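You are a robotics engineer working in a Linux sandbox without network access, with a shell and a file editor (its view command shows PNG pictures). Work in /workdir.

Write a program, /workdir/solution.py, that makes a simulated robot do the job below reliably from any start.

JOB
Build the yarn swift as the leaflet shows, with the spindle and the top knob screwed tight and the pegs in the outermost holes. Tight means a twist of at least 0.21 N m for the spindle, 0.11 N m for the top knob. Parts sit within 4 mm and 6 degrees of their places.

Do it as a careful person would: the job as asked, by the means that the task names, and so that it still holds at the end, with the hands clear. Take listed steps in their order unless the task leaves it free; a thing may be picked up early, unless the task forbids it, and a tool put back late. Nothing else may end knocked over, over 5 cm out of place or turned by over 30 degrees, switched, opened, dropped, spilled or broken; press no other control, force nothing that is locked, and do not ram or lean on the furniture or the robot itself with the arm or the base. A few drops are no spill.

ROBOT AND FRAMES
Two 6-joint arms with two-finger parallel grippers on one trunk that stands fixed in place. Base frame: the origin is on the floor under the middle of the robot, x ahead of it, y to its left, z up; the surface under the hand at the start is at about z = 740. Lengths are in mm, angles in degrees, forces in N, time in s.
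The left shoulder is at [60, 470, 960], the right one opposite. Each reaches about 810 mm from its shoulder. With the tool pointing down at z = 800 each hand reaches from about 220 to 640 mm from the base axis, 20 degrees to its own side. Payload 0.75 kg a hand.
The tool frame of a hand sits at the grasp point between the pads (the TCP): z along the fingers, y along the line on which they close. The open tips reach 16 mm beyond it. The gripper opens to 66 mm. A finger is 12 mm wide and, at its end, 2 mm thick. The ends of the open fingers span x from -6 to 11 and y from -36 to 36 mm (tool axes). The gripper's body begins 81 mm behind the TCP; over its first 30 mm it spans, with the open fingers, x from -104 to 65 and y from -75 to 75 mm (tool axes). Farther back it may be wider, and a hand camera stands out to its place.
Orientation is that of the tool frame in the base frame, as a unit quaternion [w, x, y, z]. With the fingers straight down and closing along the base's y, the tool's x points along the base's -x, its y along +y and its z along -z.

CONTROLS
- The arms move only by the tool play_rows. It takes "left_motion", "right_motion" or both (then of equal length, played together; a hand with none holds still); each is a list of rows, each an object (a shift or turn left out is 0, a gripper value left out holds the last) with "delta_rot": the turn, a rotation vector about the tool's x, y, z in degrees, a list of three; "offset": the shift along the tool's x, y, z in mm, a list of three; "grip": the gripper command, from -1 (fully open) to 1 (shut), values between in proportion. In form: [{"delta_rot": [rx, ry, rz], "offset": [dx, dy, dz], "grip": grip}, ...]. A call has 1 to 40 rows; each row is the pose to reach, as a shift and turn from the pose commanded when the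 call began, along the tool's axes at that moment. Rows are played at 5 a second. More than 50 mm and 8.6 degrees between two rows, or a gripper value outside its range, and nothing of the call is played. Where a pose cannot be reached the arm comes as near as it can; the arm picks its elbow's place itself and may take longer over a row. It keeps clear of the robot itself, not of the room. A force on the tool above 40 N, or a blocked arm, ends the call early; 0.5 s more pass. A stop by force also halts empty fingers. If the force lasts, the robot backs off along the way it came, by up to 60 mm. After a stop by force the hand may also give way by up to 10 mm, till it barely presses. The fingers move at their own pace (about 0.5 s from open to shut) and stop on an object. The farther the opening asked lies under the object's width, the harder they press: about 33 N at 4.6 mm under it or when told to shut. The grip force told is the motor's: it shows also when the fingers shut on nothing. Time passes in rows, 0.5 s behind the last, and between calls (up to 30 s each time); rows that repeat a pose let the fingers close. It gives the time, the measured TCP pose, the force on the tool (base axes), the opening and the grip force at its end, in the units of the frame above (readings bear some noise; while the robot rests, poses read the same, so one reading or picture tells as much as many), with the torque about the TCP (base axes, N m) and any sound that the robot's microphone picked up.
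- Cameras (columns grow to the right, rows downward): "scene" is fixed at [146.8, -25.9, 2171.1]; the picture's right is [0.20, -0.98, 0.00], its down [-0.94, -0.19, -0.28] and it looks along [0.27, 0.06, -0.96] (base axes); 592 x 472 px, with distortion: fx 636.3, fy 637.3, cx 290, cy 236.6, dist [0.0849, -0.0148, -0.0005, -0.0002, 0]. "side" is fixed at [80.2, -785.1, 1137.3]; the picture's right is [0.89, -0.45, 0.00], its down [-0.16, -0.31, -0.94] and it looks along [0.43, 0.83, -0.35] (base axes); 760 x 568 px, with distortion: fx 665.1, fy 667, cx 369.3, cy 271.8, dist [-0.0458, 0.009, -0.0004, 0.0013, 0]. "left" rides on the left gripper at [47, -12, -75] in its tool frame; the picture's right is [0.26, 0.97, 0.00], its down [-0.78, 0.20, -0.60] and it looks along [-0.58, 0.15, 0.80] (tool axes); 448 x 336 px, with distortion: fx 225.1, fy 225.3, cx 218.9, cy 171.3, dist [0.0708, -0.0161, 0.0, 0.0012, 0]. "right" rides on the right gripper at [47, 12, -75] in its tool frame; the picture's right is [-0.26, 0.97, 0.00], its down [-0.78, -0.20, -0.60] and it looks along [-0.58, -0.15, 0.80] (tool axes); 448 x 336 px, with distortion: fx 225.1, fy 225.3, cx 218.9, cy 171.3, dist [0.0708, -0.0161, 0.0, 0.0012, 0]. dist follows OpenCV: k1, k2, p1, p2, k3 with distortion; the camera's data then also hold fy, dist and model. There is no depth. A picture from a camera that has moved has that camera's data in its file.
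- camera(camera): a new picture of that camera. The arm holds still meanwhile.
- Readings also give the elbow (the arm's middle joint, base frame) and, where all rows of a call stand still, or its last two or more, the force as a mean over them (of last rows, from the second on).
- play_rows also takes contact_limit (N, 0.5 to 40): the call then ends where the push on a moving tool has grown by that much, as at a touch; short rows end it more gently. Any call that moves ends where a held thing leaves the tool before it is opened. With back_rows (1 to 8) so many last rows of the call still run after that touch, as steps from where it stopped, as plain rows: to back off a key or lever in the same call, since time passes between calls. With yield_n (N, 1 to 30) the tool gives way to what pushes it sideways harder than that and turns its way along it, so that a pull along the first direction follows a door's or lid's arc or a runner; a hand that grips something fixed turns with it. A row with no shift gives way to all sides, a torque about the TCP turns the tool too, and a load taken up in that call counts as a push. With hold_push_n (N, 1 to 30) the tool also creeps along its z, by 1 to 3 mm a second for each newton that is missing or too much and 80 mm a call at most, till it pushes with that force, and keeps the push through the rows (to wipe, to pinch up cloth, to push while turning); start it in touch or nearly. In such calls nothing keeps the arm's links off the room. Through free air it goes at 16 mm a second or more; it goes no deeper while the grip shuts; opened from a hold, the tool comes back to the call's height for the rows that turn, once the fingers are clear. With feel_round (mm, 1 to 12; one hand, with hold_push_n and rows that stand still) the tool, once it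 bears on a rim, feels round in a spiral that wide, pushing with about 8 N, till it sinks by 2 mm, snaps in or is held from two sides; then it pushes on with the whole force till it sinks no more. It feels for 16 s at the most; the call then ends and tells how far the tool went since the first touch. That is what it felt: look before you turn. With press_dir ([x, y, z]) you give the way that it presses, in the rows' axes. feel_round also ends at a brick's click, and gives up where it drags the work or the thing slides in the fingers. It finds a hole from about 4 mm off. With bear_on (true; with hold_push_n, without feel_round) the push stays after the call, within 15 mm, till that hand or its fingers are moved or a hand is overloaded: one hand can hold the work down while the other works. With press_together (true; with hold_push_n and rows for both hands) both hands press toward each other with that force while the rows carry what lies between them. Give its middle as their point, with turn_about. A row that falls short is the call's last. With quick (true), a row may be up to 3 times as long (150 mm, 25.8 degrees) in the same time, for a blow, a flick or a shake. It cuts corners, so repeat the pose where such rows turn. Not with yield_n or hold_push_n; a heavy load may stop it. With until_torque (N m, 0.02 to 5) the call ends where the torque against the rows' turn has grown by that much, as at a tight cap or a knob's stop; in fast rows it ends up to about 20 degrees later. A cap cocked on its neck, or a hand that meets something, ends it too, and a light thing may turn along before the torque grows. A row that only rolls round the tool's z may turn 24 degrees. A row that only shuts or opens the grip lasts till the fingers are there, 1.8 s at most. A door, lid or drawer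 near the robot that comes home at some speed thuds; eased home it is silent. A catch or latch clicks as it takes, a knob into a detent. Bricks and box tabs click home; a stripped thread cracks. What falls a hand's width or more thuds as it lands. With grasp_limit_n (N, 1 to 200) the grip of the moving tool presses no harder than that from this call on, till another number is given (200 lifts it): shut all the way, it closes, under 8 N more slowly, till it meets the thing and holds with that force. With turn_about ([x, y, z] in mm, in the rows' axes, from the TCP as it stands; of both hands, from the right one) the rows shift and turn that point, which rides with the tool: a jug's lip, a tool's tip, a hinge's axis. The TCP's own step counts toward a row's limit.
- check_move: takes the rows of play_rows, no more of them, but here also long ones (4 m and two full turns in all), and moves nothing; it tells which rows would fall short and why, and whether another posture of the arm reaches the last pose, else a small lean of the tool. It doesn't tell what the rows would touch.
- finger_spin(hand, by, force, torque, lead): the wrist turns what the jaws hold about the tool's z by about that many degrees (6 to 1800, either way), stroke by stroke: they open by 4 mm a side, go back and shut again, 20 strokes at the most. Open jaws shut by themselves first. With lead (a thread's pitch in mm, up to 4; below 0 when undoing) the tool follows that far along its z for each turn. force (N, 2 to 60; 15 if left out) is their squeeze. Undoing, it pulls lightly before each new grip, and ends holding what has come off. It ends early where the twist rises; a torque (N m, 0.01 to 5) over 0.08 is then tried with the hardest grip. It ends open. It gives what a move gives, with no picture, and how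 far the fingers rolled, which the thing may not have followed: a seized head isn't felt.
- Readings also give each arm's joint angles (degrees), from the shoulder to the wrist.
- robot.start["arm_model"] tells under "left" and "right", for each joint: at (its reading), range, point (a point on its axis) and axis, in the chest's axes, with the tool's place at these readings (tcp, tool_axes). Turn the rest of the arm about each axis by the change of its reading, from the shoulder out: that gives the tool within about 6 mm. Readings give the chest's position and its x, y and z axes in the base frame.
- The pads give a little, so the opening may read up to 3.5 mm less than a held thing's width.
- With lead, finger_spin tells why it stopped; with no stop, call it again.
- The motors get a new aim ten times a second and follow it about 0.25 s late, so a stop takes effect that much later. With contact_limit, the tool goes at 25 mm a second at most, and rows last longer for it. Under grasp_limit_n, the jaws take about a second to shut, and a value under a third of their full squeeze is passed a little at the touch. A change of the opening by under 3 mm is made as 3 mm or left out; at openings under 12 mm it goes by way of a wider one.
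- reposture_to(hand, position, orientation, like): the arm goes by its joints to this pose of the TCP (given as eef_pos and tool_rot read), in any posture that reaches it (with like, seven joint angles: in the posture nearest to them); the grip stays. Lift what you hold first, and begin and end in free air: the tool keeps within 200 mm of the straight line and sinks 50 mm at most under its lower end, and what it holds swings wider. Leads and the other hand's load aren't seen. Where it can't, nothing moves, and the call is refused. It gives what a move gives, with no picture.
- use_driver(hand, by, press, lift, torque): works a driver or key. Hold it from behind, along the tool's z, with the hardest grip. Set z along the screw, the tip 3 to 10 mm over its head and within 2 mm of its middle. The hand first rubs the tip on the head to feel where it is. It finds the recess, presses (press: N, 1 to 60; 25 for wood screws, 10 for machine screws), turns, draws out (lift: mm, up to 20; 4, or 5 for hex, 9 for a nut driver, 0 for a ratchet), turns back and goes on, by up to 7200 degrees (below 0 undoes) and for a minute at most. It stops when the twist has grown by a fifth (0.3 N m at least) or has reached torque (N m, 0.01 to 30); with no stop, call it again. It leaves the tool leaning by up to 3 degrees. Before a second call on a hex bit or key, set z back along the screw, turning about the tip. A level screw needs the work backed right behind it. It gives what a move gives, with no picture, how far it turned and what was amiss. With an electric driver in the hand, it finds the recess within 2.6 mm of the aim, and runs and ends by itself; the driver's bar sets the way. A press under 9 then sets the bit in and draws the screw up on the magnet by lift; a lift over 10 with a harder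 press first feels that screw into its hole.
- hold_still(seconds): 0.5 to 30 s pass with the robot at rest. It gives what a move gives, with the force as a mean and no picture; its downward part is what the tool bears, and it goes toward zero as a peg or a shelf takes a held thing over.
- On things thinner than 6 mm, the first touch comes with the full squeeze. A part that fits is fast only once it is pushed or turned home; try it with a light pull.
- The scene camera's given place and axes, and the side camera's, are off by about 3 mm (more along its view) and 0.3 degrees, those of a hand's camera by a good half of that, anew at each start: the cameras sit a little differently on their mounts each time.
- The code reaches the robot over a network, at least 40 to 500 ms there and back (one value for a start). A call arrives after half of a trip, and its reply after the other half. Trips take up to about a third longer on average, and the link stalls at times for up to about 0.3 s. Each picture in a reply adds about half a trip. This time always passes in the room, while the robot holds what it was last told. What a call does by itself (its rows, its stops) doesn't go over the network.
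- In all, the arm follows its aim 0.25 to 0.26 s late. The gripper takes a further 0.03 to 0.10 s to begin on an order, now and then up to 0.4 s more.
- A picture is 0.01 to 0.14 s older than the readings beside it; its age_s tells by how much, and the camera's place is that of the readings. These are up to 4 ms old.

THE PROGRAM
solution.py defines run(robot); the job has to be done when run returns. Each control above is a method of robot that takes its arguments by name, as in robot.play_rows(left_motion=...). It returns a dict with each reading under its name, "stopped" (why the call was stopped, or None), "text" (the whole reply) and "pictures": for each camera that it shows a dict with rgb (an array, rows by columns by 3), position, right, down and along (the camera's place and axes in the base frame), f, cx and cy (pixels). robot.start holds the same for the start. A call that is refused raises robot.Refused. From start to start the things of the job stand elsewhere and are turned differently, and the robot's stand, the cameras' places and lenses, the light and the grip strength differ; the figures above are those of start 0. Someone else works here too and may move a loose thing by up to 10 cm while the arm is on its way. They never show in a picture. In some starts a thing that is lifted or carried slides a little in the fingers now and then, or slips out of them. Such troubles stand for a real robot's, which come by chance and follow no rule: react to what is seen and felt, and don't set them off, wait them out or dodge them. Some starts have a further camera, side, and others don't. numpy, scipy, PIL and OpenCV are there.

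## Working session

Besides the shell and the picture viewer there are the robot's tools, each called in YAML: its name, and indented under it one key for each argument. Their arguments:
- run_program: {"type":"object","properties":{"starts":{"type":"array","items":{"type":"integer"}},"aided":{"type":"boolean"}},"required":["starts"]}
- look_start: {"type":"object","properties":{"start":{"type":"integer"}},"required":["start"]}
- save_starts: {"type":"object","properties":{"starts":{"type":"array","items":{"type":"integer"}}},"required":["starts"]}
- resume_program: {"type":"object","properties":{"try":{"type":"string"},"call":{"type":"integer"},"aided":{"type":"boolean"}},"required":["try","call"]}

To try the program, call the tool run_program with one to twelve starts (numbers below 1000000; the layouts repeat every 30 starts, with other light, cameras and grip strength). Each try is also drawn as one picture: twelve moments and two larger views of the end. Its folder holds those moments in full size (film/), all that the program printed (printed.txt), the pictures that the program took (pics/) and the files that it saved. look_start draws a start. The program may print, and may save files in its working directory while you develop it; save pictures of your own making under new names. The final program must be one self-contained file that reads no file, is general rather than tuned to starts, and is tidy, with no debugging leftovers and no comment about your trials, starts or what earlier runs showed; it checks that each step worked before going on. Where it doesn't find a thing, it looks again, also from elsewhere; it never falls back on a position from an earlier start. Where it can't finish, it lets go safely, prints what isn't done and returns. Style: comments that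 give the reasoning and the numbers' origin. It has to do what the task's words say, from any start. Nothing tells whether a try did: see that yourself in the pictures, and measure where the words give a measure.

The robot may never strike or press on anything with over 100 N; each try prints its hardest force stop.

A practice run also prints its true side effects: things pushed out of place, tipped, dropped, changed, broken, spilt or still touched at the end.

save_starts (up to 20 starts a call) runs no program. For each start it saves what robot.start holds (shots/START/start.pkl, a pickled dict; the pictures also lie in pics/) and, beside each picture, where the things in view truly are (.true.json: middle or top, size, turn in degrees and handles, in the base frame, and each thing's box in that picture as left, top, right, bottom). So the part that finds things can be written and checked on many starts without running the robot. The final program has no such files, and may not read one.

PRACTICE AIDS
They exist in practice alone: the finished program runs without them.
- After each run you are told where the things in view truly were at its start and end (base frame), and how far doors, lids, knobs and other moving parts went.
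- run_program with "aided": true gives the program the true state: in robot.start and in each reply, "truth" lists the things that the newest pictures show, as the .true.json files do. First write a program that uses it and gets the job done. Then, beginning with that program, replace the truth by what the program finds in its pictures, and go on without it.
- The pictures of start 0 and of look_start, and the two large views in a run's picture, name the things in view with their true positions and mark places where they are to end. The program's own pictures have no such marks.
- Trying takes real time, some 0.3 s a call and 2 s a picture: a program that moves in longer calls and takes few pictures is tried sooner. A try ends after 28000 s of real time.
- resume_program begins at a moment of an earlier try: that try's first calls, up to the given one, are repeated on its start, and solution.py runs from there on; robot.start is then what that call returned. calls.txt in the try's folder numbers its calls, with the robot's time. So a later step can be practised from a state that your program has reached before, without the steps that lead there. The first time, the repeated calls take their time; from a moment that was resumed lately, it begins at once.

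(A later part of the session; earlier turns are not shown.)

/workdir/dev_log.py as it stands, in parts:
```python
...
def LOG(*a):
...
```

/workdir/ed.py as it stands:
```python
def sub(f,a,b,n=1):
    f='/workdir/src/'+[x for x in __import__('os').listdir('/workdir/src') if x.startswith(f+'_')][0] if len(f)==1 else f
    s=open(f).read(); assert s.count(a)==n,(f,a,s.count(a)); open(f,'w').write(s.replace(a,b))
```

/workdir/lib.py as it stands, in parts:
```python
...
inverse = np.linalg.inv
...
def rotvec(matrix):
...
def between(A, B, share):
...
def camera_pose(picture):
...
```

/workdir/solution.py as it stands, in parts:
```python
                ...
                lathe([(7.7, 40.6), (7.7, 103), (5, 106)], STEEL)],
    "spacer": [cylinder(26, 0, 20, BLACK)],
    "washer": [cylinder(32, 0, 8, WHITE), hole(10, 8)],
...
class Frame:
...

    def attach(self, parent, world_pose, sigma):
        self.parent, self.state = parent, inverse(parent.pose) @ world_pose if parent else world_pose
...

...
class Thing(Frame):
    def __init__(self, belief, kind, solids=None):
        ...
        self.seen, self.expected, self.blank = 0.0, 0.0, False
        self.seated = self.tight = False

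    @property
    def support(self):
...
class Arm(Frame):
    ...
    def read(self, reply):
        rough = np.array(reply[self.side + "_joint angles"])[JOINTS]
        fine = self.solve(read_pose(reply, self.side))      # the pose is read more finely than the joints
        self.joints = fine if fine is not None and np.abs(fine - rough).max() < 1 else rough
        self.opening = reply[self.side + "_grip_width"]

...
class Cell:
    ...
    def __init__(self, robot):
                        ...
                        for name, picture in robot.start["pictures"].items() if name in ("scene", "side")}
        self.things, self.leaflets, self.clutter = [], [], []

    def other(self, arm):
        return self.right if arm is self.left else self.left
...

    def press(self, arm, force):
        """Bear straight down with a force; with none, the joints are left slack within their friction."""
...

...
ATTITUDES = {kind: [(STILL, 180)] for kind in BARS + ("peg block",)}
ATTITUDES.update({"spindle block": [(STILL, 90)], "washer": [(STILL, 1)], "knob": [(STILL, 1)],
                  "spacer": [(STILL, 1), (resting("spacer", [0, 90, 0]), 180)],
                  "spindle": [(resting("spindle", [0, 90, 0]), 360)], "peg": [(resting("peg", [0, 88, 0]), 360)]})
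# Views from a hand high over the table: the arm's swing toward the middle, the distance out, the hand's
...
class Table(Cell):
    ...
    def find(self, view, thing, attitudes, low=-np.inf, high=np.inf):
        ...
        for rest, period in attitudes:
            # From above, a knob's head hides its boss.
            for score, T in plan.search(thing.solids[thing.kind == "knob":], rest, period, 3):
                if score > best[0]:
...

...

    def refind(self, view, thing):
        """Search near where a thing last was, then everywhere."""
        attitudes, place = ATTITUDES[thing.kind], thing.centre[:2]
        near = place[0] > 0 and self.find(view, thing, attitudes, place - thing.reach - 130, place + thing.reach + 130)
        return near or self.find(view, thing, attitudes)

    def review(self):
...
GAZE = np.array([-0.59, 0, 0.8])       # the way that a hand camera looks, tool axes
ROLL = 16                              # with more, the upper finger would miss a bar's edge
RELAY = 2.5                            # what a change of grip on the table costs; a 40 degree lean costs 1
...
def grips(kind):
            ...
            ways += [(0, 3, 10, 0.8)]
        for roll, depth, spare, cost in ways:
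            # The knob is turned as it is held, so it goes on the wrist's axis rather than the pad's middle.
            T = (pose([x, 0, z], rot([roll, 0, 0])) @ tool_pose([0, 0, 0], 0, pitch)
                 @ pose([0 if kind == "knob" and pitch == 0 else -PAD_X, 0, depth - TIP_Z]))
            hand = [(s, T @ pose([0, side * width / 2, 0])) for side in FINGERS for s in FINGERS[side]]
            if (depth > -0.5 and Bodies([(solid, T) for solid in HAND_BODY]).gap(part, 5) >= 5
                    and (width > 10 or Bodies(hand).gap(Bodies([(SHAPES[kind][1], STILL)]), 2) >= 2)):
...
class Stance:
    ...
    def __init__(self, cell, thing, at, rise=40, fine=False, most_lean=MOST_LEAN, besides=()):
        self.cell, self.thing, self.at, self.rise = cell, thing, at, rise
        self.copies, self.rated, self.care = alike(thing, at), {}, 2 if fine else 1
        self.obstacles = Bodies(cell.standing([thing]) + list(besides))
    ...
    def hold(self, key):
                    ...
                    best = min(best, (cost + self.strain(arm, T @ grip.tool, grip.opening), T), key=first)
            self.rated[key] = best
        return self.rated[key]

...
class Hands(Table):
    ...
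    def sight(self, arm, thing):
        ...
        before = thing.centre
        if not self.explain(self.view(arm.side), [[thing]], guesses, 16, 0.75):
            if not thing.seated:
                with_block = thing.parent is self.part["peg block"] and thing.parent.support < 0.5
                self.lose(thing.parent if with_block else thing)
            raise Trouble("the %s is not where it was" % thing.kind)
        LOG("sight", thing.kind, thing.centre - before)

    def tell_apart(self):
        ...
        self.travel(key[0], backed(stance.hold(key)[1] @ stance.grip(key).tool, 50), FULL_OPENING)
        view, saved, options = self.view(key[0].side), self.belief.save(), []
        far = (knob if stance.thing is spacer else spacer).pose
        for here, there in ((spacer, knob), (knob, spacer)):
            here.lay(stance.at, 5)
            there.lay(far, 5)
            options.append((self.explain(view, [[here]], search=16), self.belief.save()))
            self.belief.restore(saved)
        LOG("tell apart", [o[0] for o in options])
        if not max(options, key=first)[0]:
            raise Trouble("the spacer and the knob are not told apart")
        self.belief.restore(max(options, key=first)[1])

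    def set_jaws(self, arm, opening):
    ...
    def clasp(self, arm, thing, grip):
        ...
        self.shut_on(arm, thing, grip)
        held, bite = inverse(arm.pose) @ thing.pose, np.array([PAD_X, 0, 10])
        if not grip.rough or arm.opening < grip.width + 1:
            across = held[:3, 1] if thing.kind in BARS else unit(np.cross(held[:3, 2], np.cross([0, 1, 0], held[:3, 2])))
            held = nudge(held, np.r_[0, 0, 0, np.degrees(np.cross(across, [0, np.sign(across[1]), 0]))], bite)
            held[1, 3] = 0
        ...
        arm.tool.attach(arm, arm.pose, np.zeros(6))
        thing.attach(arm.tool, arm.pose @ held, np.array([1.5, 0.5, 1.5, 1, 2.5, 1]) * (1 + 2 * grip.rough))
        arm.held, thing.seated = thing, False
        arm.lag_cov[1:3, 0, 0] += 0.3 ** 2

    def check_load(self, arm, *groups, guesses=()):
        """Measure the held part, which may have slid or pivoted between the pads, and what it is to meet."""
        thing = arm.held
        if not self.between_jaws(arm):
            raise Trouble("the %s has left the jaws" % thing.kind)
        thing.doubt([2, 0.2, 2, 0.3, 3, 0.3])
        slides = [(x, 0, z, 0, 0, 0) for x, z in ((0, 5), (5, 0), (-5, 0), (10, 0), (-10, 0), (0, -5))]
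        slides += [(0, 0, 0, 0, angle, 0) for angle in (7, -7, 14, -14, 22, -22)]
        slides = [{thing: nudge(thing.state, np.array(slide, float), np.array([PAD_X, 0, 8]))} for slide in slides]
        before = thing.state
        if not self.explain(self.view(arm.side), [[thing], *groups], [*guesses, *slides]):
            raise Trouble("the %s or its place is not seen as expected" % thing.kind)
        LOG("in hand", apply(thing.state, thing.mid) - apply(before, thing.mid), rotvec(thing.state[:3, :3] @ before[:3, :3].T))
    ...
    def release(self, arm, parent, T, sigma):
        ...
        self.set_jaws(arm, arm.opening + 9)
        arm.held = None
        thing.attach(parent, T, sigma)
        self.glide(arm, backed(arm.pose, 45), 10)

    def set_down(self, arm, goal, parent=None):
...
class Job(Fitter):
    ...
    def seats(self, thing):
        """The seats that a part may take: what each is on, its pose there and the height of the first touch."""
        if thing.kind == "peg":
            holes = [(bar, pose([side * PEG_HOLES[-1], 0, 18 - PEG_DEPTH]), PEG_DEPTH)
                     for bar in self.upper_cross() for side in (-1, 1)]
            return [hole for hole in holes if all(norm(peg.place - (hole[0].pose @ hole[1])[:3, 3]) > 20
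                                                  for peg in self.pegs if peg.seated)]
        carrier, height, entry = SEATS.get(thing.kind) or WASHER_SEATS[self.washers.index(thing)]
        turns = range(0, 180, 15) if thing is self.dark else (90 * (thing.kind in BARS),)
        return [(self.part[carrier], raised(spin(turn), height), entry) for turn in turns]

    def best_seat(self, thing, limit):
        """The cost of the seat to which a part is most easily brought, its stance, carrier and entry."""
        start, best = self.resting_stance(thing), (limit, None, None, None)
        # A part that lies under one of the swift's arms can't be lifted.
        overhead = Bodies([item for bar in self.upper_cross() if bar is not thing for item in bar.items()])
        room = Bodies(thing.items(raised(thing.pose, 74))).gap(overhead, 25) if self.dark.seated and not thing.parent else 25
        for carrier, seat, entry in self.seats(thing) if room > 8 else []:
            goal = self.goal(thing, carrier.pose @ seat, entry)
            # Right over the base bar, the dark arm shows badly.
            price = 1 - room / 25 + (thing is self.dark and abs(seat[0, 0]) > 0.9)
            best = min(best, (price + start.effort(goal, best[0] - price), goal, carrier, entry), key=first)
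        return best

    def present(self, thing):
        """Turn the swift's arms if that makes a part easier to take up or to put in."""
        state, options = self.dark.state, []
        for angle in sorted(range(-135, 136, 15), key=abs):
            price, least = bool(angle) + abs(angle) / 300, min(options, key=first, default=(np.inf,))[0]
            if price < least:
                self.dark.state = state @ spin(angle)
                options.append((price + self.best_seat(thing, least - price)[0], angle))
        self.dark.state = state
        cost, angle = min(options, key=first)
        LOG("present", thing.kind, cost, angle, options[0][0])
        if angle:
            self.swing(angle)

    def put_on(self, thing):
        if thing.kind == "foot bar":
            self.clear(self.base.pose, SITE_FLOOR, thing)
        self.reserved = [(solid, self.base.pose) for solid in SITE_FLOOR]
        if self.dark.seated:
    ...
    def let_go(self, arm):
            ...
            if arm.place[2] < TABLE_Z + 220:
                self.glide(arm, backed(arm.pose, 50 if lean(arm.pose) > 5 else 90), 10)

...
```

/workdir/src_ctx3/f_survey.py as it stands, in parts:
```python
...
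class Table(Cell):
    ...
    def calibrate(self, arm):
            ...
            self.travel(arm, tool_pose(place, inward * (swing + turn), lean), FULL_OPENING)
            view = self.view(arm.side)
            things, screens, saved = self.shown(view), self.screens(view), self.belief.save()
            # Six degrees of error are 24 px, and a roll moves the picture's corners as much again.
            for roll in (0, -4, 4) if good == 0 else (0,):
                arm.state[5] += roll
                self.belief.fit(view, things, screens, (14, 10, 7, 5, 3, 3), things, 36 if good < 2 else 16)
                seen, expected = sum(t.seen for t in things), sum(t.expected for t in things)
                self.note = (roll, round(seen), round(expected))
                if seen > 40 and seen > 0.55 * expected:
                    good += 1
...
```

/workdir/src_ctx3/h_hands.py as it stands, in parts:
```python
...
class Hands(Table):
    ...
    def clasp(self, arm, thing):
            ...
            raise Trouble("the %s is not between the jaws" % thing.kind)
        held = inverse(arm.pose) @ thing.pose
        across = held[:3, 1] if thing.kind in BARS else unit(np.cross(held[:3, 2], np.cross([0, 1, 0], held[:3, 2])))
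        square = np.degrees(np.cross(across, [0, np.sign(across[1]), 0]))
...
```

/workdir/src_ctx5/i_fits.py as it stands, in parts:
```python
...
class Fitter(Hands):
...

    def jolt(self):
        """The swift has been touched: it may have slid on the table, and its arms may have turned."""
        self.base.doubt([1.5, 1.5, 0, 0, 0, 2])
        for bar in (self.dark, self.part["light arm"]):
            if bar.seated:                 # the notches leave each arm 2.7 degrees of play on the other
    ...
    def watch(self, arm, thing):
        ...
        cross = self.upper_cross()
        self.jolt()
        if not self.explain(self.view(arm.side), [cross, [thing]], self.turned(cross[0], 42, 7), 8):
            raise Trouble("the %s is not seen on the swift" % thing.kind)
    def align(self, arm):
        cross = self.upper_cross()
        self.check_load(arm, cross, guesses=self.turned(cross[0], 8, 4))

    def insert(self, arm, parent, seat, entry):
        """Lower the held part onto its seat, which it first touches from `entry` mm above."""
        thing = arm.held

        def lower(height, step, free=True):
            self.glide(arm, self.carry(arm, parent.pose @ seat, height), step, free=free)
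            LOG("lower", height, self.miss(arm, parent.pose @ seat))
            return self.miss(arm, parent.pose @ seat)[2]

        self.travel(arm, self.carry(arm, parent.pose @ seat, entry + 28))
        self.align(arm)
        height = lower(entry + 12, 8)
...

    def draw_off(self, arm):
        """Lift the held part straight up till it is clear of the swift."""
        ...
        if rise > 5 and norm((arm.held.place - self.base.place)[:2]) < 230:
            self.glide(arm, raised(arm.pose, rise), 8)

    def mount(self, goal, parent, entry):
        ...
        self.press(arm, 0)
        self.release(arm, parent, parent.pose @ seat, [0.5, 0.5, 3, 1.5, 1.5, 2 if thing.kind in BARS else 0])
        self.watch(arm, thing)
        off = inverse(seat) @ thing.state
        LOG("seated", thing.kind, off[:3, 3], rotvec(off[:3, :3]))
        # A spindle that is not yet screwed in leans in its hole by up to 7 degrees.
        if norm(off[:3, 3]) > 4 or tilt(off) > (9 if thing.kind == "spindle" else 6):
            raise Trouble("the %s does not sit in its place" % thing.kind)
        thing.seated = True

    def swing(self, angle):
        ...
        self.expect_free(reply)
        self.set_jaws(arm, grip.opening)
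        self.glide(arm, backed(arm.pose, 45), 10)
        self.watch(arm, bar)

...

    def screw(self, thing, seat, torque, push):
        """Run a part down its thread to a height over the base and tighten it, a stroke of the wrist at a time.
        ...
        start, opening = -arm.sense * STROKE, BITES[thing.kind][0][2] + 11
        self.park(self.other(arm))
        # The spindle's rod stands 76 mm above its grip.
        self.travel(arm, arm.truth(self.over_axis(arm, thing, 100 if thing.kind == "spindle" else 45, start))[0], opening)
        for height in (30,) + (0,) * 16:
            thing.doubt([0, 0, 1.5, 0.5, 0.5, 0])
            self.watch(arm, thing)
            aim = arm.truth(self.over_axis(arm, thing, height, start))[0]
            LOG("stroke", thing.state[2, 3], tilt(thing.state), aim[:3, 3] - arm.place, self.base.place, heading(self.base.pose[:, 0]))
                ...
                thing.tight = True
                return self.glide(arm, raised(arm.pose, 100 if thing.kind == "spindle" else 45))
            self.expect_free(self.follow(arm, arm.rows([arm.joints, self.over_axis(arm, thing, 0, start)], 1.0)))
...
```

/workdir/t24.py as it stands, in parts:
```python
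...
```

```bash
cd /workdir; python3 - <<'E'
import pickle,numpy as np
np.set_printoptions(precision=2,suppress=True,linewidth=200,sign=' ')
for run in ('7','0'):
  rec=pickle.load(open('snaps/031_start%s/moves.pk'%run,'rb'))
  for side in ('left','right'):
    rs=[r for r in rec if r['side']==side]
    d=np.array([b['q0']-a['got'] for a,b in zip(rs,rs[1:]) if b['call']-a['call']==2 and a['free']])
    print(run,side,'drift after move rms',np.sqrt((d**2).mean(0)),'p95',np.percentile(abs(d),95,axis=0),len(d))
    for n in (1,2,3,4):
        e=np.array([r['got']-r['want'] for r in rs if r['free'] and min(r['n'],4)==n and abs(r['want']-r['q0']).max()<10])
        if len(e): print('  rows',n,len(e),'err rms',np.sqrt((e**2).mean(0)))
    # by size of step, per joint: error along the way (negative = short)
    for j in (0,1,2,4):
        out=[]
        for lo,hi in ((.03,.15),(.15,.3),(.3,.6),(.6,1.2),(1.2,3),(3,10)):
            e=np.array([(r['got']-r['want'])[j]*r['way'][j] for r in rs if r['free'] and lo<abs(r['want']-r['q0'])[j]<=hi and abs(r['want']-r['q0']).max()<10])
            out.append('%5.2f±%.2f(%d)'%(e.mean(),e.std(),len(e)) if len(e) else '-')
        print('  joint',j,*out)
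E
```

```text
7 left drift after move rms [ 0.04  0.06  0.12  0.1   0.12  0.14] p95 [ 0.09  0.11  0.21  0.21  0.25  0.21] 104
  rows 1 31 err rms [ 0.08  0.11  0.21  0.15  0.23  0.22]
  rows 2 12 err rms [ 0.09  0.14  0.18  0.18  0.2   0.24]
  rows 3 29 err rms [ 0.13  0.18  0.33  0.22  0.32  0.28]
  rows 4 40 err rms [ 0.1   0.32  0.28  0.21  0.38  0.2 ]
  joint 0 -0.02±0.07(48) -0.11±0.12(10) -0.09±0.16(6) -0.06±0.12(9) -0.05±0.13(10) -
  joint 1 -0.02±0.12(14) -0.11±0.10(13)  0.01±0.14(12) -0.09±0.12(5)  0.03±0.23(24) -0.08±0.31(35)
  joint 2  0.07±0.26(16) -0.07±0.15(20) -0.10±0.22(24) -0.18±0.34(17) -0.12±0.27(17)  0.04±0.29(13)
  joint 4  0.00±0.26(11)  0.01±0.21(10) -0.07±0.22(19) -0.16±0.12(7)  0.07±0.24(11) -0.02±0.40(48)
7 right drift after move rms [ 0.06  0.1   0.18  0.1   0.13  0.13] p95 [ 0.13  0.18  0.32  0.16  0.3   0.16] 64
  rows 1 27 err rms [ 0.1   0.26  0.35  0.19  0.44  0.15]
  rows 2 12 err rms [ 0.06  0.15  0.28  0.19  0.33  0.15]
  rows 3 21 err rms [ 0.09  0.16  0.42  0.23  0.35  0.17]
  rows 4 36 err rms [ 0.15  0.31  1.67  0.22  1.83  0.23]
  joint 0 -0.02±0.05(40) -0.21±0.19(9) -0.07±0.11(4) - -0.12±0.14(7) -
  joint 1 -0.01±0.12(25) -0.00±0.15(18) -0.11±0.29(16) -0.60±0.00(1) -0.20±0.23(14) -0.02±0.35(17)
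  joint 2  0.22±0.27(10) -0.00±0.15(12) -0.03±0.33(17) -0.17±0.43(17) -0.00±0.40(13)  0.36±1.96(25)
  joint 4  0.14±0.31(8) -0.07±0.22(13)  0.05±0.28(9)  0.53±2.69(16) -0.13±0.38(14)  0.05±0.40(34)
0 left drift after move rms [ 0.03  0.08  0.16  0.07  0.15  0.11] p95 [ 0.06  0.15  0.28  0.15  0.26  0.21] 119
  rows 1 40 err rms [ 0.11  0.15  0.31  0.18  0.28  0.22]
  rows 2 16 err rms [ 0.07  0.12  0.23  0.17  0.2   0.13]
  rows 3 22 err rms [ 0.21  0.2   0.42  0.29  0.32  0.36]
  rows 4 44 err rms [ 0.11  0.38  0.44  0.24  0.35  0.29]
  joint 0 -0.03±0.06(44) -0.08±0.12(17) -0.09±0.16(12)  0.03±0.02(2) -0.12±0.24(12)  0.04±0.05(3)
  joint 1  0.04±0.14(20) -0.03±0.16(19)  0.04±0.11(10)  0.12±0.11(3)  0.03±0.20(17) -0.04±0.39(44)
  joint 2  0.02±0.15(16)  0.01±0.31(25) -0.11±0.35(26) -0.07±0.49(13) -0.14±0.31(19) -0.09±0.57(16)
  joint 4  0.02±0.23(12) -0.05±0.22(18) -0.10±0.30(19)  0.20±0.36(13) -0.08±0.31(16) -0.00±0.34(38)
0 right drift after move rms [ 0.07  0.1   0.2   0.06  0.18  0.1 ] p95 [ 0.14  0.2   0.42  0.12  0.3   0.18] 17
  rows 1 4 err rms [ 0.09  0.09  0.13  0.24  0.14  0.17]
  rows 3 2 err rms [ 0.18  0.12  0.32  0.27  0.32  0.24]
  rows 4 9 err rms [ 0.13  0.28  0.22  0.16  0.21  0.15]
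  joint 0  0.01±0.08(5)  0.01±0.07(3) - -0.18±0.01(2) - -0.34±0.00(1)
  joint 1 -0.04±0.05(3) - -0.13±0.00(1) - -0.07±0.00(1) -0.09±0.25(10)
  joint 2  0.07±0.05(2) -0.05±0.12(3)  0.01±0.14(4)  0.15±0.00(1) -0.12±0.25(3)  0.11±0.38(2)
  joint 4  0.14±0.00(1) -0.05±0.13(3)  0.18±0.00(1) -0.46±0.00(1) -0.25±0.00(2) -0.04±0.18(7)
```

```bash
cd /workdir; cat > t28.py <<'E'
import replay,lib,numpy as np
from lib import *
for run in ('7','0','13'):
  R=replay.records('runs/031_start'+run); start=R[0]; calls=R[1:]
  for side in ('left','right'):
    arm=Arm(Belief(),start,side)
    pairs=[(a[2],camera_pose(b[2]['pictures'][side])) for a,b in zip(calls,calls[1:]) if a[0]=='play_rows' and b[0]=='camera' and b[1]['camera']==side]
    M=[inverse(read_pose(r,side))@c for r,c in pairs]; mount=M[0]
    for i,m in enumerate(M): mount=between(mount,m,1/(i+1))
    qc=np.array([arm.solve(c@inverse(mount)) for r,c in pairs]); qp=np.array([arm.solve(read_pose(r,side)) for r,c in pairs]); qj=np.array([np.array(r[side+'_joint angles'])[JOINTS] for r,c in pairs])
    dp=np.array([np.r_[(read_pose(r,side)-c@inverse(mount))[:3,3],rotvec(read_pose(r,side)[:3,:3]@(c@inverse(mount))[:3,:3].T)] for r,c in pairs])
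    dj=np.array([np.r_[(arm.chain(q)[0]-read_pose(r,side))[:3,3],rotvec(arm.chain(q)[0][:3,:3]@read_pose(r,side)[:3,:3].T)] for q,(r,c) in zip(qj,pairs)])
    print(run,side,len(pairs),'\n pose-cam',(qp-qc).std(0),'\n joints-cam',(qj-qc).std(0),(qj-qc).mean(0),'\n joints-pose',(qj-qp).std(0),'\n tcp pose-cam',dp.std(0),'\n tcp joints-pose',dj.std(0),dj.mean(0))
print(pairs[3][0]['right_tool_rot'],pairs[3][0]['right_eef_pos'],pairs[3][0]['right_joint angles'])
E
python3 t28.py
```

```text
7 left 91 
 pose-cam [0.04 0.06 0.09 0.06 0.1  0.1 ] 
 joints-cam [0.03 0.05 0.06 0.05 0.08 0.09] [ 0.    0.05 -0.09 -0.02  0.05 -0.04] 
 joints-pose [0.04 0.05 0.09 0.07 0.1  0.09] 
 tcp pose-cam [0.22 0.18 0.28 0.06 0.06 0.07] 
 tcp joints-pose [0.27 0.26 0.3  0.07 0.06 0.06] [ 0.01 -0.05 -0.06  0.01  0.   -0.05]
7 right 62 
 pose-cam [0.05 0.1  0.17 0.06 0.12 0.08] 
 joints-cam [0.05 0.08 0.13 0.05 0.09 0.06] [ 0.    0.04 -0.07 -0.    0.06 -0.05] 
 joints-pose [0.04 0.06 0.1  0.06 0.09 0.07] 
 tcp pose-cam [0.37 0.36 0.33 0.07 0.07 0.05] 
 tcp joints-pose [0.24 0.24 0.37 0.06 0.06 0.06] [-0.05 -0.03 -0.07 -0.04  0.02  0.05]
0 left 91 
 pose-cam [0.03 0.07 0.12 0.07 0.11 0.09] 
 joints-cam [0.04 0.06 0.08 0.07 0.09 0.08] [ 0.01  0.09 -0.14  0.    0.1  -0.03] 
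 joints-pose [0.04 0.05 0.08 0.08 0.09 0.09] 
 tcp pose-cam [0.28 0.29 0.32 0.06 0.07 0.06] 
 tcp joints-pose [0.25 0.33 0.32 0.07 0.07 0.07] [ 0.07 -0.07 -0.19  0.02  0.03 -0.04]
0 right 14 
 pose-cam [0.07 0.09 0.18 0.07 0.18 0.07] 
 joints-cam [0.06 0.09 0.18 0.06 0.14 0.08] [-0.05  0.07 -0.12 -0.01  0.08 -0.07] 
 joints-pose [0.05 0.04 0.07 0.03 0.09 0.06] 
 tcp pose-cam [0.34 0.48 0.25 0.08 0.1  0.08] 
 tcp joints-pose [0.29 0.35 0.28 0.06 0.05 0.06] [ 0.01 -0.11 -0.04 -0.04  0.01  0.03]
13 left 93 
 pose-cam [0.03 0.09 0.15 0.1  0.13 0.11] 
 joints-cam [0.03 0.08 0.12 0.07 0.11 0.08] [ 0.01 -0.   -0.03 -0.05  0.05 -0.01] 
 joints-pose [0.04 0.06 0.09 0.1  0.09 0.1 ] 
 tcp pose-cam [0.24 0.3  0.44 0.08 0.08 0.06] 
 tcp joints-pose [0.28 0.29 0.32 0.07 0.06 0.07] [ 0.18 -0.04  0.14  0.02  0.01 -0.05]
13 right 13 
 pose-cam [0.06 0.12 0.19 0.11 0.14 0.11] 
 joints-cam [0.06 0.12 0.19 0.12 0.12 0.11] [-0.04 -0.12  0.12  0.08 -0.04 -0.16] 
 joints-pose [0.04 0.03 0.07 0.2  0.06 0.2 ] 
 tcp pose-cam [0.35 0.55 0.38 0.06 0.06 0.05] 
 tcp joints-pose [0.24 0.24 0.24 0.04 0.04 0.05] [ 0.1  -0.03  0.15 -0.04  0.03  0.04]
[-0.01, 0.994, -0.083, -0.073] [423.0, -163.6, 1011.4] [37.5, 28.0, 0.0, 59.7, 6.5, 97.7, -132.5]
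```

```bash
cd /workdir; cat > e2.py <<'E'
from ed import sub
sub('a','"spacer": [cylinder(26, 0, 20, BLACK)],','"spacer": [cylinder(26, 0, 20, BLACK), hole(10, 20)],')
# belief
sub('c','''    def attach(self, parent, world_pose, sigma):''','''    def loosen(self, step, about):
        """More doubt about one motion: a shift and a turn about a point, along the parent's axes."""
        step = np.r_[step[:3] + np.cross(np.radians(step[3:]), apply(self.state, self.mid) - about), step[3:]]
        self.belief.cov[self.slot, self.slot] += np.outer(step, step)

    def attach(self, parent, world_pose, sigma):''')
sub('c','''        self.seated = self.tight = False

''','''        self.seat, self.seated, self.tight = None, False, False

''')
sub('d','''        rough = np.array(reply[self.side + "_joint angles"])[JOINTS]
        fine = self.solve(read_pose(reply, self.side))      # the pose is read more finely than the joints
        self.joints = fine if fine is not None and np.abs(fine - rough).max() < 1 else rough
''','''        self.joints = np.array(reply[self.side + "_joint angles"])[JOINTS]
''')
sub('e','''    def press(self, arm, force):''','''    def withdraw(self, arm, T):
        """Move straight toward T for as far as the arm reaches."""
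        aims = (between(arm.pose, T, share) for share in (1, 0.8, 0.6, 0.4, 0.2))
        self.glide(arm, next((aim for aim in aims if arm.reach(aim, -2) is not None), T), 10)

    def press(self, arm, force):''')
sub('e','''        self.things, self.leaflets, self.clutter = [], [], []
''','''        self.things, self.leaflets, self.clutter = [], [], []
        self.tried = collections.Counter()     # how often each part has been reached for with each hand and grip
''')
# attitudes
sub('f','''ATTITUDES.update({"spindle block": [(STILL, 90)], "washer": [(STILL, 1)], "knob": [(STILL, 1)],
''','''ATTITUDES.update({"spindle block": [(STILL, 90)], "washer": [(STILL, 1)],
                  "knob": [(STILL, 1), (resting("knob", [0, 90, 0]), 360), (resting("knob", [0, 180, 0]), 1)],
''')
sub('f','''            # From above, a knob's head hides its boss.
            for score, T in plan.search(thing.solids[thing.kind == "knob":], rest, period, 3):''','''            # From above, an upright knob's head hides its boss.
            for score, T in plan.search(thing.solids[thing.kind == "knob" and rest is STILL:], rest, period, 3):''')
sub('f','''    def refind(self, view, thing):
        """Search near where a thing last was, then everywhere."""
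        attitudes, place = ATTITUDES[thing.kind], thing.centre[:2]
        near = place[0] > 0 and self.find(view, thing, attitudes, place - thing.reach - 130, place + thing.reach + 130)
        return near or self.find(view, thing, attitudes)
''','''    def find_near(self, view, thing, distance):
        place, span = thing.centre[:2], thing.reach + distance
        on_table = (place + span > self.low + 20).all() and (place - span < self.high - 20).all()
        return on_table and self.find(view, thing, ATTITUDES[thing.kind], place - span, place + span)

    def refind(self, view, thing):
        """Search near where a thing last was, then everywhere."""
        return self.find_near(view, thing, 130) or self.find(view, thing, ATTITUDES[thing.kind])
''')
# grips
sub('g','''            T = (pose([x, 0, z], rot([roll, 0, 0])) @ tool_pose([0, 0, 0], 0, pitch)''','''            T = (pose([x + ahead, 0, z], rot([roll, 0, 0])) @ tool_pose([0, 0, 0], 0, pitch)''')
sub('g','''        for roll, depth, spare, cost in ways:''','''        # On the thin washer, a leaning tip's lowest corner has to come up to the washer's middle.
        ahead = TIP_HALF * math.sin(math.radians(pitch)) * (kind == "washer")
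        for roll, depth, spare, cost in ways:''')
sub('g','''if (depth > -0.5 and''','''if (depth + abs(ahead) > -0.5 and''')
sub('g','''{}, 2 if fine else 1''','''{}, 3 if fine else 1''')
sub('g','''            self.rated[key] = best
''','''            # What has gone wrong once is less readily tried the same way again.
            self.rated[key] = (best[0] + 0.2 * self.cell.tried[self.thing, arm, id(grip)], best[1])
''')
sub('g','''ROLL = 16 ''','''BITE = np.array([PAD_X, 0, 8])         # about where a held part pivots
ROLL = 16 ''')
# hands
sub('h','''        if not self.explain(self.view(arm.side), [[thing]], guesses, 16, 0.75):
            if not thing.seated:
                with_block = thing.parent is self.part["peg block"] and thing.parent.support < 0.5
                self.lose(thing.parent if with_block else thing)
            raise Trouble("the %s is not where it was" % thing.kind)
''','''        view = self.view(arm.side)
        if self.explain(view, [[thing]], guesses, 16, 0.75) < 0.55:
            if not thing.seated:
                with_block = thing.parent is self.part["peg block"] and thing.parent.support < 0.5
                self.lose(thing.parent if with_block else thing)
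                if not with_block:             # it may have toppled, which a picture from far does not show well
                    self.find_near(view, thing, 25)
            raise Trouble("the %s is not as it was" % thing.kind)
''')
sub('h','''        view, saved, options = self.view(key[0].side), self.belief.save(), []
        far = (knob if stance.thing is spacer else spacer).pose
        for here, there in ((spacer, knob), (knob, spacer)):
            here.lay(stance.at, 5)
            there.lay(far, 5)
            options.append((self.explain(view, [[here]], search=16), self.belief.save()))
            self.belief.restore(saved)
        LOG("tell apart", [o[0] for o in options])
        if not max(options, key=first)[0]:
            raise Trouble("the spacer and the knob are not told apart")
        self.belief.restore(max(options, key=first)[1])
''','''        view, saved = self.view(key[0].side), self.belief.save()
        far = (knob if stance.thing is spacer else spacer).pose
        # The spacer's smooth rim and its bore are the stricter test: on the knob, under half of them fit.
        for here, there in ((spacer, knob), (knob, spacer)):
            here.lay(stance.at, 5)
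            there.lay(far, 5)
            if self.explain(view, [[here]], search=16) > 0.62:
                return
            self.belief.restore(saved)
        self.tried[stance.thing, key[0], id(stance.grip(key))] += 3
        raise Trouble("the spacer and the knob are not told apart")
''')
sub('h','''        held, bite = inverse(arm.pose) @ thing.pose, np.array([PAD_X, 0, 10])
''','''        held = inverse(arm.pose) @ thing.pose
''')
sub('h','''np.sign(across[1]), 0]))], bite)''','''np.sign(across[1]), 0]))], BITE)''')
sub('h','''        thing.attach(arm.tool, arm.pose @ held, np.array([1.5, 0.5, 1.5, 1, 2.5, 1]) * (1 + 2 * grip.rough))
        arm.held, thing.seated = thing, False
        arm.lag_cov[1:3, 0, 0] += 0.3 ** 2

    def check_load(self, arm, *groups, guesses=()):
        """Measure the held part, which may have slid or pivoted between the pads, and what it is to meet."""
        thing = arm.held
        if not self.between_jaws(arm):
            raise Trouble("the %s has left the jaws" % thing.kind)
        thing.doubt([2, 0.2, 2, 0.3, 3, 0.3])
        slides = [(x, 0, z, 0, 0, 0) for x, z in ((0, 5), (5, 0), (-5, 0), (10, 0), (-10, 0), (0, -5))]
        slides += [(0, 0, 0, 0, angle, 0) for angle in (7, -7, 14, -14, 22, -22)]
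        slides = [{thing: nudge(thing.state, np.array(slide, float), np.array([PAD_X, 0, 8]))} for slide in slides]
        before = thing.state
        if not self.explain(self.view(arm.side), [[thing], *groups], [*guesses, *slides]):
''','''        thing.attach(arm.tool, arm.pose @ held, np.array([0.5, 0.5, 0.5, 1, 0.5, 1]) * (1 + 3 * grip.rough))
        arm.held, thing.seated = thing, False
        arm.lag_cov[1:3, 0, 0] += 0.3 ** 2
        # One picture tells no depth; but while the part still rests, its height is known and the rest follows.
        _, along, pivot = self.slips(arm)
        thing.loosen(1.5 * along, BITE)
        thing.loosen(pivot * (thing.reach > 30), BITE)
        self.explain(self.view(arm.side), [[thing]])
        LOG("clasp", apply(thing.state, thing.mid) - apply(held, thing.mid), rotvec(thing.state[:3, :3] @ held[:3, :3].T))

    def slips(self, arm):
        """The motions that the pads leave a held part, in the tool's axes: down, across that, and pivoting."""
        x, _, z = unit(-arm.pose[2, :3] * [1, 0, 1])
        return np.array([[x, 0, z, 0, 0, 0], [z, 0, -x, 0, 0, 0], [0, 0, 0, 0, 1, 0]])

    def check_load(self, arm, *groups, guesses=(), search=0):
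        """Measure the held part and what it is to meet. Its weight may slide it down and pivot a long one."""
        thing = arm.held
        if not self.between_jaws(arm):
            raise Trouble("the %s has left the jaws" % thing.kind)
        down, along, pivot = self.slips(arm)
        thing.doubt([0.2] * 6)
        thing.loosen(2 * down, BITE)
        thing.loosen(1.5 * pivot * (thing.reach > 30), BITE)
        slides = [5 * down, 10 * down, -5 * down] + [angle * pivot for angle in (7, -7, 14, -14, 22, -22)]
        slides += [mm * along for mm in (5, -5, 10, -10)]
        slides = [{thing: nudge(thing.state, slide, BITE)} for slide in slides]
        before = thing.state
        if not self.explain(self.view(arm.side), [*groups, [thing]], [*guesses, *slides], search):
''')
sub('h','''        self.park(self.other(arm))
        self.travel(arm, backed(aim(), 60), grip.opening)
''','''        self.tried[thing, arm, id(grip)] += not thing.seated
        self.park(self.other(arm))
        self.travel(arm, backed(aim(), 60), grip.opening)
''')
sub('h','''        thing.attach(parent, T, sigma)
        self.glide(arm, backed(arm.pose, 45), 10)
''','''        thing.attach(parent, T, sigma)
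        self.withdraw(arm, backed(arm.pose, 45))
''')
# fits
sub('i','''    def jolt(self):
        """The swift has been touched: it may have slid on the table, and its arms may have turned."""
        self.base.doubt([1.5, 1.5, 0, 0, 0, 2])
''','''    def jolt(self, slide=1.5):
        """The swift has been touched: it may have slid on the table, and its arms may have turned."""
        self.base.doubt([slide, slide, 0, 0, 0, 2])
''')
sub('i','''        self.check_load(arm, cross, guesses=self.turned(cross[0], 8, 4))
''','''        self.check_load(arm, cross, guesses=self.turned(cross[0], 8, 4))

    def after_push(self, arm, parent, seat):
        """How far the held part is from its seat, measured anew: a push may shift it in the jaws and drag the swift."""
        for motion, size in zip(self.slips(arm), (1, 1, 3)):
            arm.held.loosen(size * motion, BITE)
        self.jolt(4)
        cross, along = self.upper_cross(), self.miss(arm, parent.pose @ seat) * [1, 1, 0]
        dragged = {self.base: pose(along) @ self.base.state}
        self.check_load(arm, cross, guesses=[dragged, *self.turned(cross[0], 12, 4)], search=14)
        LOG("pushed", self.miss(arm, parent.pose @ seat))
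        return self.miss(arm, parent.pose @ seat)
''')
s=open('src/i_fits.py').read()
a=s.index('        self.jolt()\n        # It may catch'); b=s.index('    def draw_off')
s=s[:a]+'''        if thing.kind == "peg":
            # A push on an arm's end would tip the swift, so a peg is not felt in: it goes in or is lifted again.
            caught = lower(entry - 7, 2, False) > entry - 3 or lower(0, 2, False) > 6
            self.jolt()
            if caught or self.peg_depth(arm, parent, seat) < PEG_DEPTH / 2:
                thing.loosen(2 * self.slips(arm)[2], BITE)
                raise Trouble("the peg has caught on the rim of its hole")
            return
        # It may catch at its first touch and, on the rod, at the shoulder 10 mm below the tip. Each stage
        # asks for 7 mm more than that, which presses a part that has caught with some 3 N.
        end = LAST_DROP.get(thing.kind, 0)
        for stage in sorted({max(end - 3, entry - 7), max(end - 3, entry - 17), end - 3}, reverse=True):
            for feel in (True, True, False):
                height = lower(min(stage, height), 2 if stage > entry - 20 else 5, False)
                if height < max(stage + 4, end + min(3, entry / 2)):
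                    break
                if feel:
                    self.play(arm, [arm.command] * 3, hold_push_n=8, feel_round=4, press_dir=(-arm.pose[2, :3]).tolist())
                    arm.resync()
                    LOG("felt", self.miss(arm, parent.pose @ seat))
                *aside, height = self.after_push(arm, parent, seat)
                if not feel or norm(aside) > 4:
                    raise Trouble("the %s does not go into its place" % thing.kind)
        *aside, height = self.after_push(arm, parent, seat)
        if norm(aside) > 3 or height > end + 4:
            raise Trouble("the %s has missed its place" % thing.kind)

    def peg_depth(self, arm, bar, seat):
        """How deep the held peg is in its hole. One that has missed presses the arm's end down, by 4 degrees."""
        view, saved = self.view(arm.side), self.belief.save()
        bar.doubt([0, 0, 0, 2, 2, 0])
        dipped = {bar: bar.state @ pose(axes=rot([0, 4 * np.sign(seat[0, 3]), 0]))}
        seen = self.explain(view, [self.upper_cross()], [dipped], enough=1)
        depth = PEG_DEPTH - self.miss(arm, bar.pose @ seat)[2]
        LOG("peg depth", seen, depth)
        self.belief.restore(saved)
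        return depth if seen else 0

'''+s[b:]
open('src/i_fits.py','w').write(s)
sub('i','''            self.glide(arm, raised(arm.pose, rise), 8)
''','''            self.withdraw(arm, raised(arm.pose, rise))
''')
sub('i','''        self.release(arm, parent, parent.pose @ seat, [0.5, 0.5, 3, 1.5, 1.5, 2 if thing.kind in BARS else 0])
        self.watch(arm, thing)
        off = inverse(seat) @ thing.state
        LOG("seated", thing.kind, off[:3, 3], rotvec(off[:3, :3]))
        # A spindle that is not yet screwed in leans in its hole by up to 7 degrees.
        if norm(off[:3, 3]) > 4 or tilt(off) > (9 if thing.kind == "spindle" else 6):
            raise Trouble("the %s does not sit in its place" % thing.kind)
        thing.seated = True
''','''        thing.seat = seat
        self.release(arm, parent, parent.pose @ seat, np.zeros(6))
        if not self.sits(arm, thing):
            raise Trouble("the %s does not sit in its place" % thing.kind)

    def sits(self, arm, thing):
        """Look at a part that was let go on its seat: it sits if it is within the job's 4 mm and 6 degrees."""
        thing.forget([0.5, 0.5, 3, 1.5, 1.5, 2 if thing.kind in BARS else 0])
        self.watch(arm, thing)
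        off = inverse(thing.seat) @ thing.state
        LOG("seated", thing.kind, off[:3, 3], rotvec(off[:3, :3]))
        # A screw may be farther down its thread; till it is tight, the spindle leans by up to 7 degrees.
        shift = np.r_[off[:2, 3], max(0, off[2, 3])]
        thing.seated = norm(shift) < 4 and tilt(off) < (9 if thing.kind in ("spindle", "knob") else 6)
        return thing.seated

    def recheck(self, thing):
        """Whether a part that was let go on the swift sits there after all, as seen from up to three places."""
        arm = min(self.arms, key=lambda a: norm((thing.place - a.shoulder)[:2]))
        self.park(self.other(arm))
        top = np.r_[thing.place[:2], max(TABLE_Z + ROD_TOP, Bodies(thing.items()).high[:, 2].max())]
        for turn in (0, 70, -70):
            aims = (backed(tool_pose(top, heading(top - arm.shoulder) + turn, lean), 45) for lean in (0, 15, 30))
            with contextlib.suppress(Trouble, StopIteration):
                self.travel(arm, next(aim for aim in aims if arm.reach(aim) is not None), FULL_OPENING)
                return self.sits(arm, thing)
        self.lose(thing)
        raise Trouble("the %s is not on the swift" % thing.kind)
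''')
sub('i','''        self.set_jaws(arm, grip.opening)
        self.glide(arm, backed(arm.pose, 45), 10)
''','''        self.set_jaws(arm, grip.opening)
        self.withdraw(arm, backed(arm.pose, 45))
''')
sub('i','''            thing.doubt([0, 0, 1.5, 0.5, 0.5, 0])
            self.watch(arm, thing)
            aim =''','''            self.follow_screw(arm, thing)
            aim =''')
sub('i','''                thing.doubt([0, 0, 1.5, 0.5, 0.5, 0])
                self.watch(arm, thing)
''','''                self.follow_screw(arm, thing)
''')
sub('i','''                return self.glide(arm, raised(arm.pose, 100 if thing.kind == "spindle" else 45))''','''                return self.withdraw(arm, raised(arm.pose, 100 if thing.kind == "spindle" else 45))''')
sub('i','''    def screw(self, thing, seat, torque, push):''','''    def follow_screw(self, arm, thing):
        """Measure how far down its thread a part is. It counts as seated only while it is seen."""
        thing.doubt([0, 0, 1.5, 0.5, 0.5, 0])
        thing.seated = False
        self.watch(arm, thing)
        thing.seated = True

    def screw(self, thing, seat, torque, push):''')
# job
sub('j','''    def put_on(self, thing):
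''','''    def put_on(self, thing):
        if thing.root is self.base and self.recheck(thing):
            return
''')
sub('j','''            arm.held = None
            self.lose(thing)
''','''            # It may have fallen back to where it came from; if not, the next look will tell.
            arm.held, (parent, state) = None, arm.origin
            if parent is self.part["peg block"]:
                thing.attach(parent, parent.pose @ state, [0.4, 0.4, 0.1, 0.5, 0.5, 0])
            else:
                self.lose(thing)
''')
sub('j','''                self.glide(arm, backed(arm.pose, 50 if lean(arm.pose) > 5 else 90), 10)''','''                self.withdraw(arm, backed(arm.pose, 50 if lean(arm.pose) > 10 else 90))''')
E
python3 e2.py && python3 build.py dev_log.py && python3 -m pyflakes solution.py; python3 t24.py
```

```text
start0/0024_tell_apart_knob_1.pkl 0.83 35.6/42.9 [598.6 274.6 740. ]
start0/0024_tell_apart_spacer_0.pkl 0.80 34.9/43.6 [601.2 275.2 740. ]
start13/0024_tell_apart_knob_1.pkl 0.61 28.0/46.0 [440.6 316.  740. ]
start13/0024_tell_apart_spacer_0.pkl 0.80 37.0/46.2 [441.  313.5 740. ]
start14/0024_tell_apart_knob_1.pkl 0.96 38.5/40.2 [557.8 338.7 740. ]
start14/0024_tell_apart_spacer_0.pkl 0.00 12.4/40.2 [556.9 339.4 740. ]
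start19/0024_tell_apart_knob_1.pkl 0.81 31.8/39.1 [599.2 318.3 740. ]
start19/0024_tell_apart_spacer_0.pkl 0.84 33.5/39.9 [601.4 316.3 740. ]
start3/0024_tell_apart_knob_1.pkl 0.87 35.9/41.3 [326.  474.6 740. ]
start3/0024_tell_apart_spacer_0.pkl 0.00 12.5/40.9 [326.2 474.1 740. ]
start7/0024_tell_apart_knob_1.pkl 0.71 30.9/43.4 [525.  364.1 740. ]
start7/0024_tell_apart_spacer_0.pkl 0.89 39.2/43.8 [527.  363.9 740. ]
python3.13: No module named pyflakes
```

```bash
cd /workdir && ls && cat dry.sh && wc -l src/*
```

```text
ba.pkl
ba.py
build.py
dev_log.py
dev_resume.py
devtools.py
dry.sh
e1.py
e2.py
ed.py
fingfit.py
fitter.py
geo.py
kfit.py
kin.py
lib.py
lib0.py
mont.py
off
old_g_hands.py
pics
pnp.py
pnp0.pkl
replay.py
resume.sh
runs
seg.sh
shapes.py
shots
snap.py
snaps
solution.py
src
src_ctx3
src_ctx5
start0
sumlog.sh
t1.py
t10.py
t11.py
t12.py
t13.py
t14.py
t15.py
t16.py
t17.py
t18.py
t19.py
t2.py
t20.py
t21.py
t22.py
t23.py
t24.py
t25.py
t26.py
t27.py
t28.py
t3.py
t4.py
t5.py
t6.py
t7.py
t8.py
t9.py
tr.py
tw.py
v
x1.py
x2.py
x3.py
x4.py
x5.py
x6.py
x7.py
x8.py
x9.py
xlib.py
export OMP_NUM_THREADS=1
python3 t16.py v/a.png $(seq 0 14) > off/a.txt 2>&1 &  python3 t16.py v/b.png $(seq 15 29) > off/b.txt 2>&1; wait; cat off/a.txt off/b.txt
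   208 src/a_geometry.py
   302 src/b_vision.py
   158 src/c_world.py
   187 src/d_arm.py
   168 src/e_cell.py
   265 src/f_survey.py
   190 src/g_grips.py
   222 src/h_hands.py
   256 src/i_fits.py
   240 src/j_job.py
  2196 total
```

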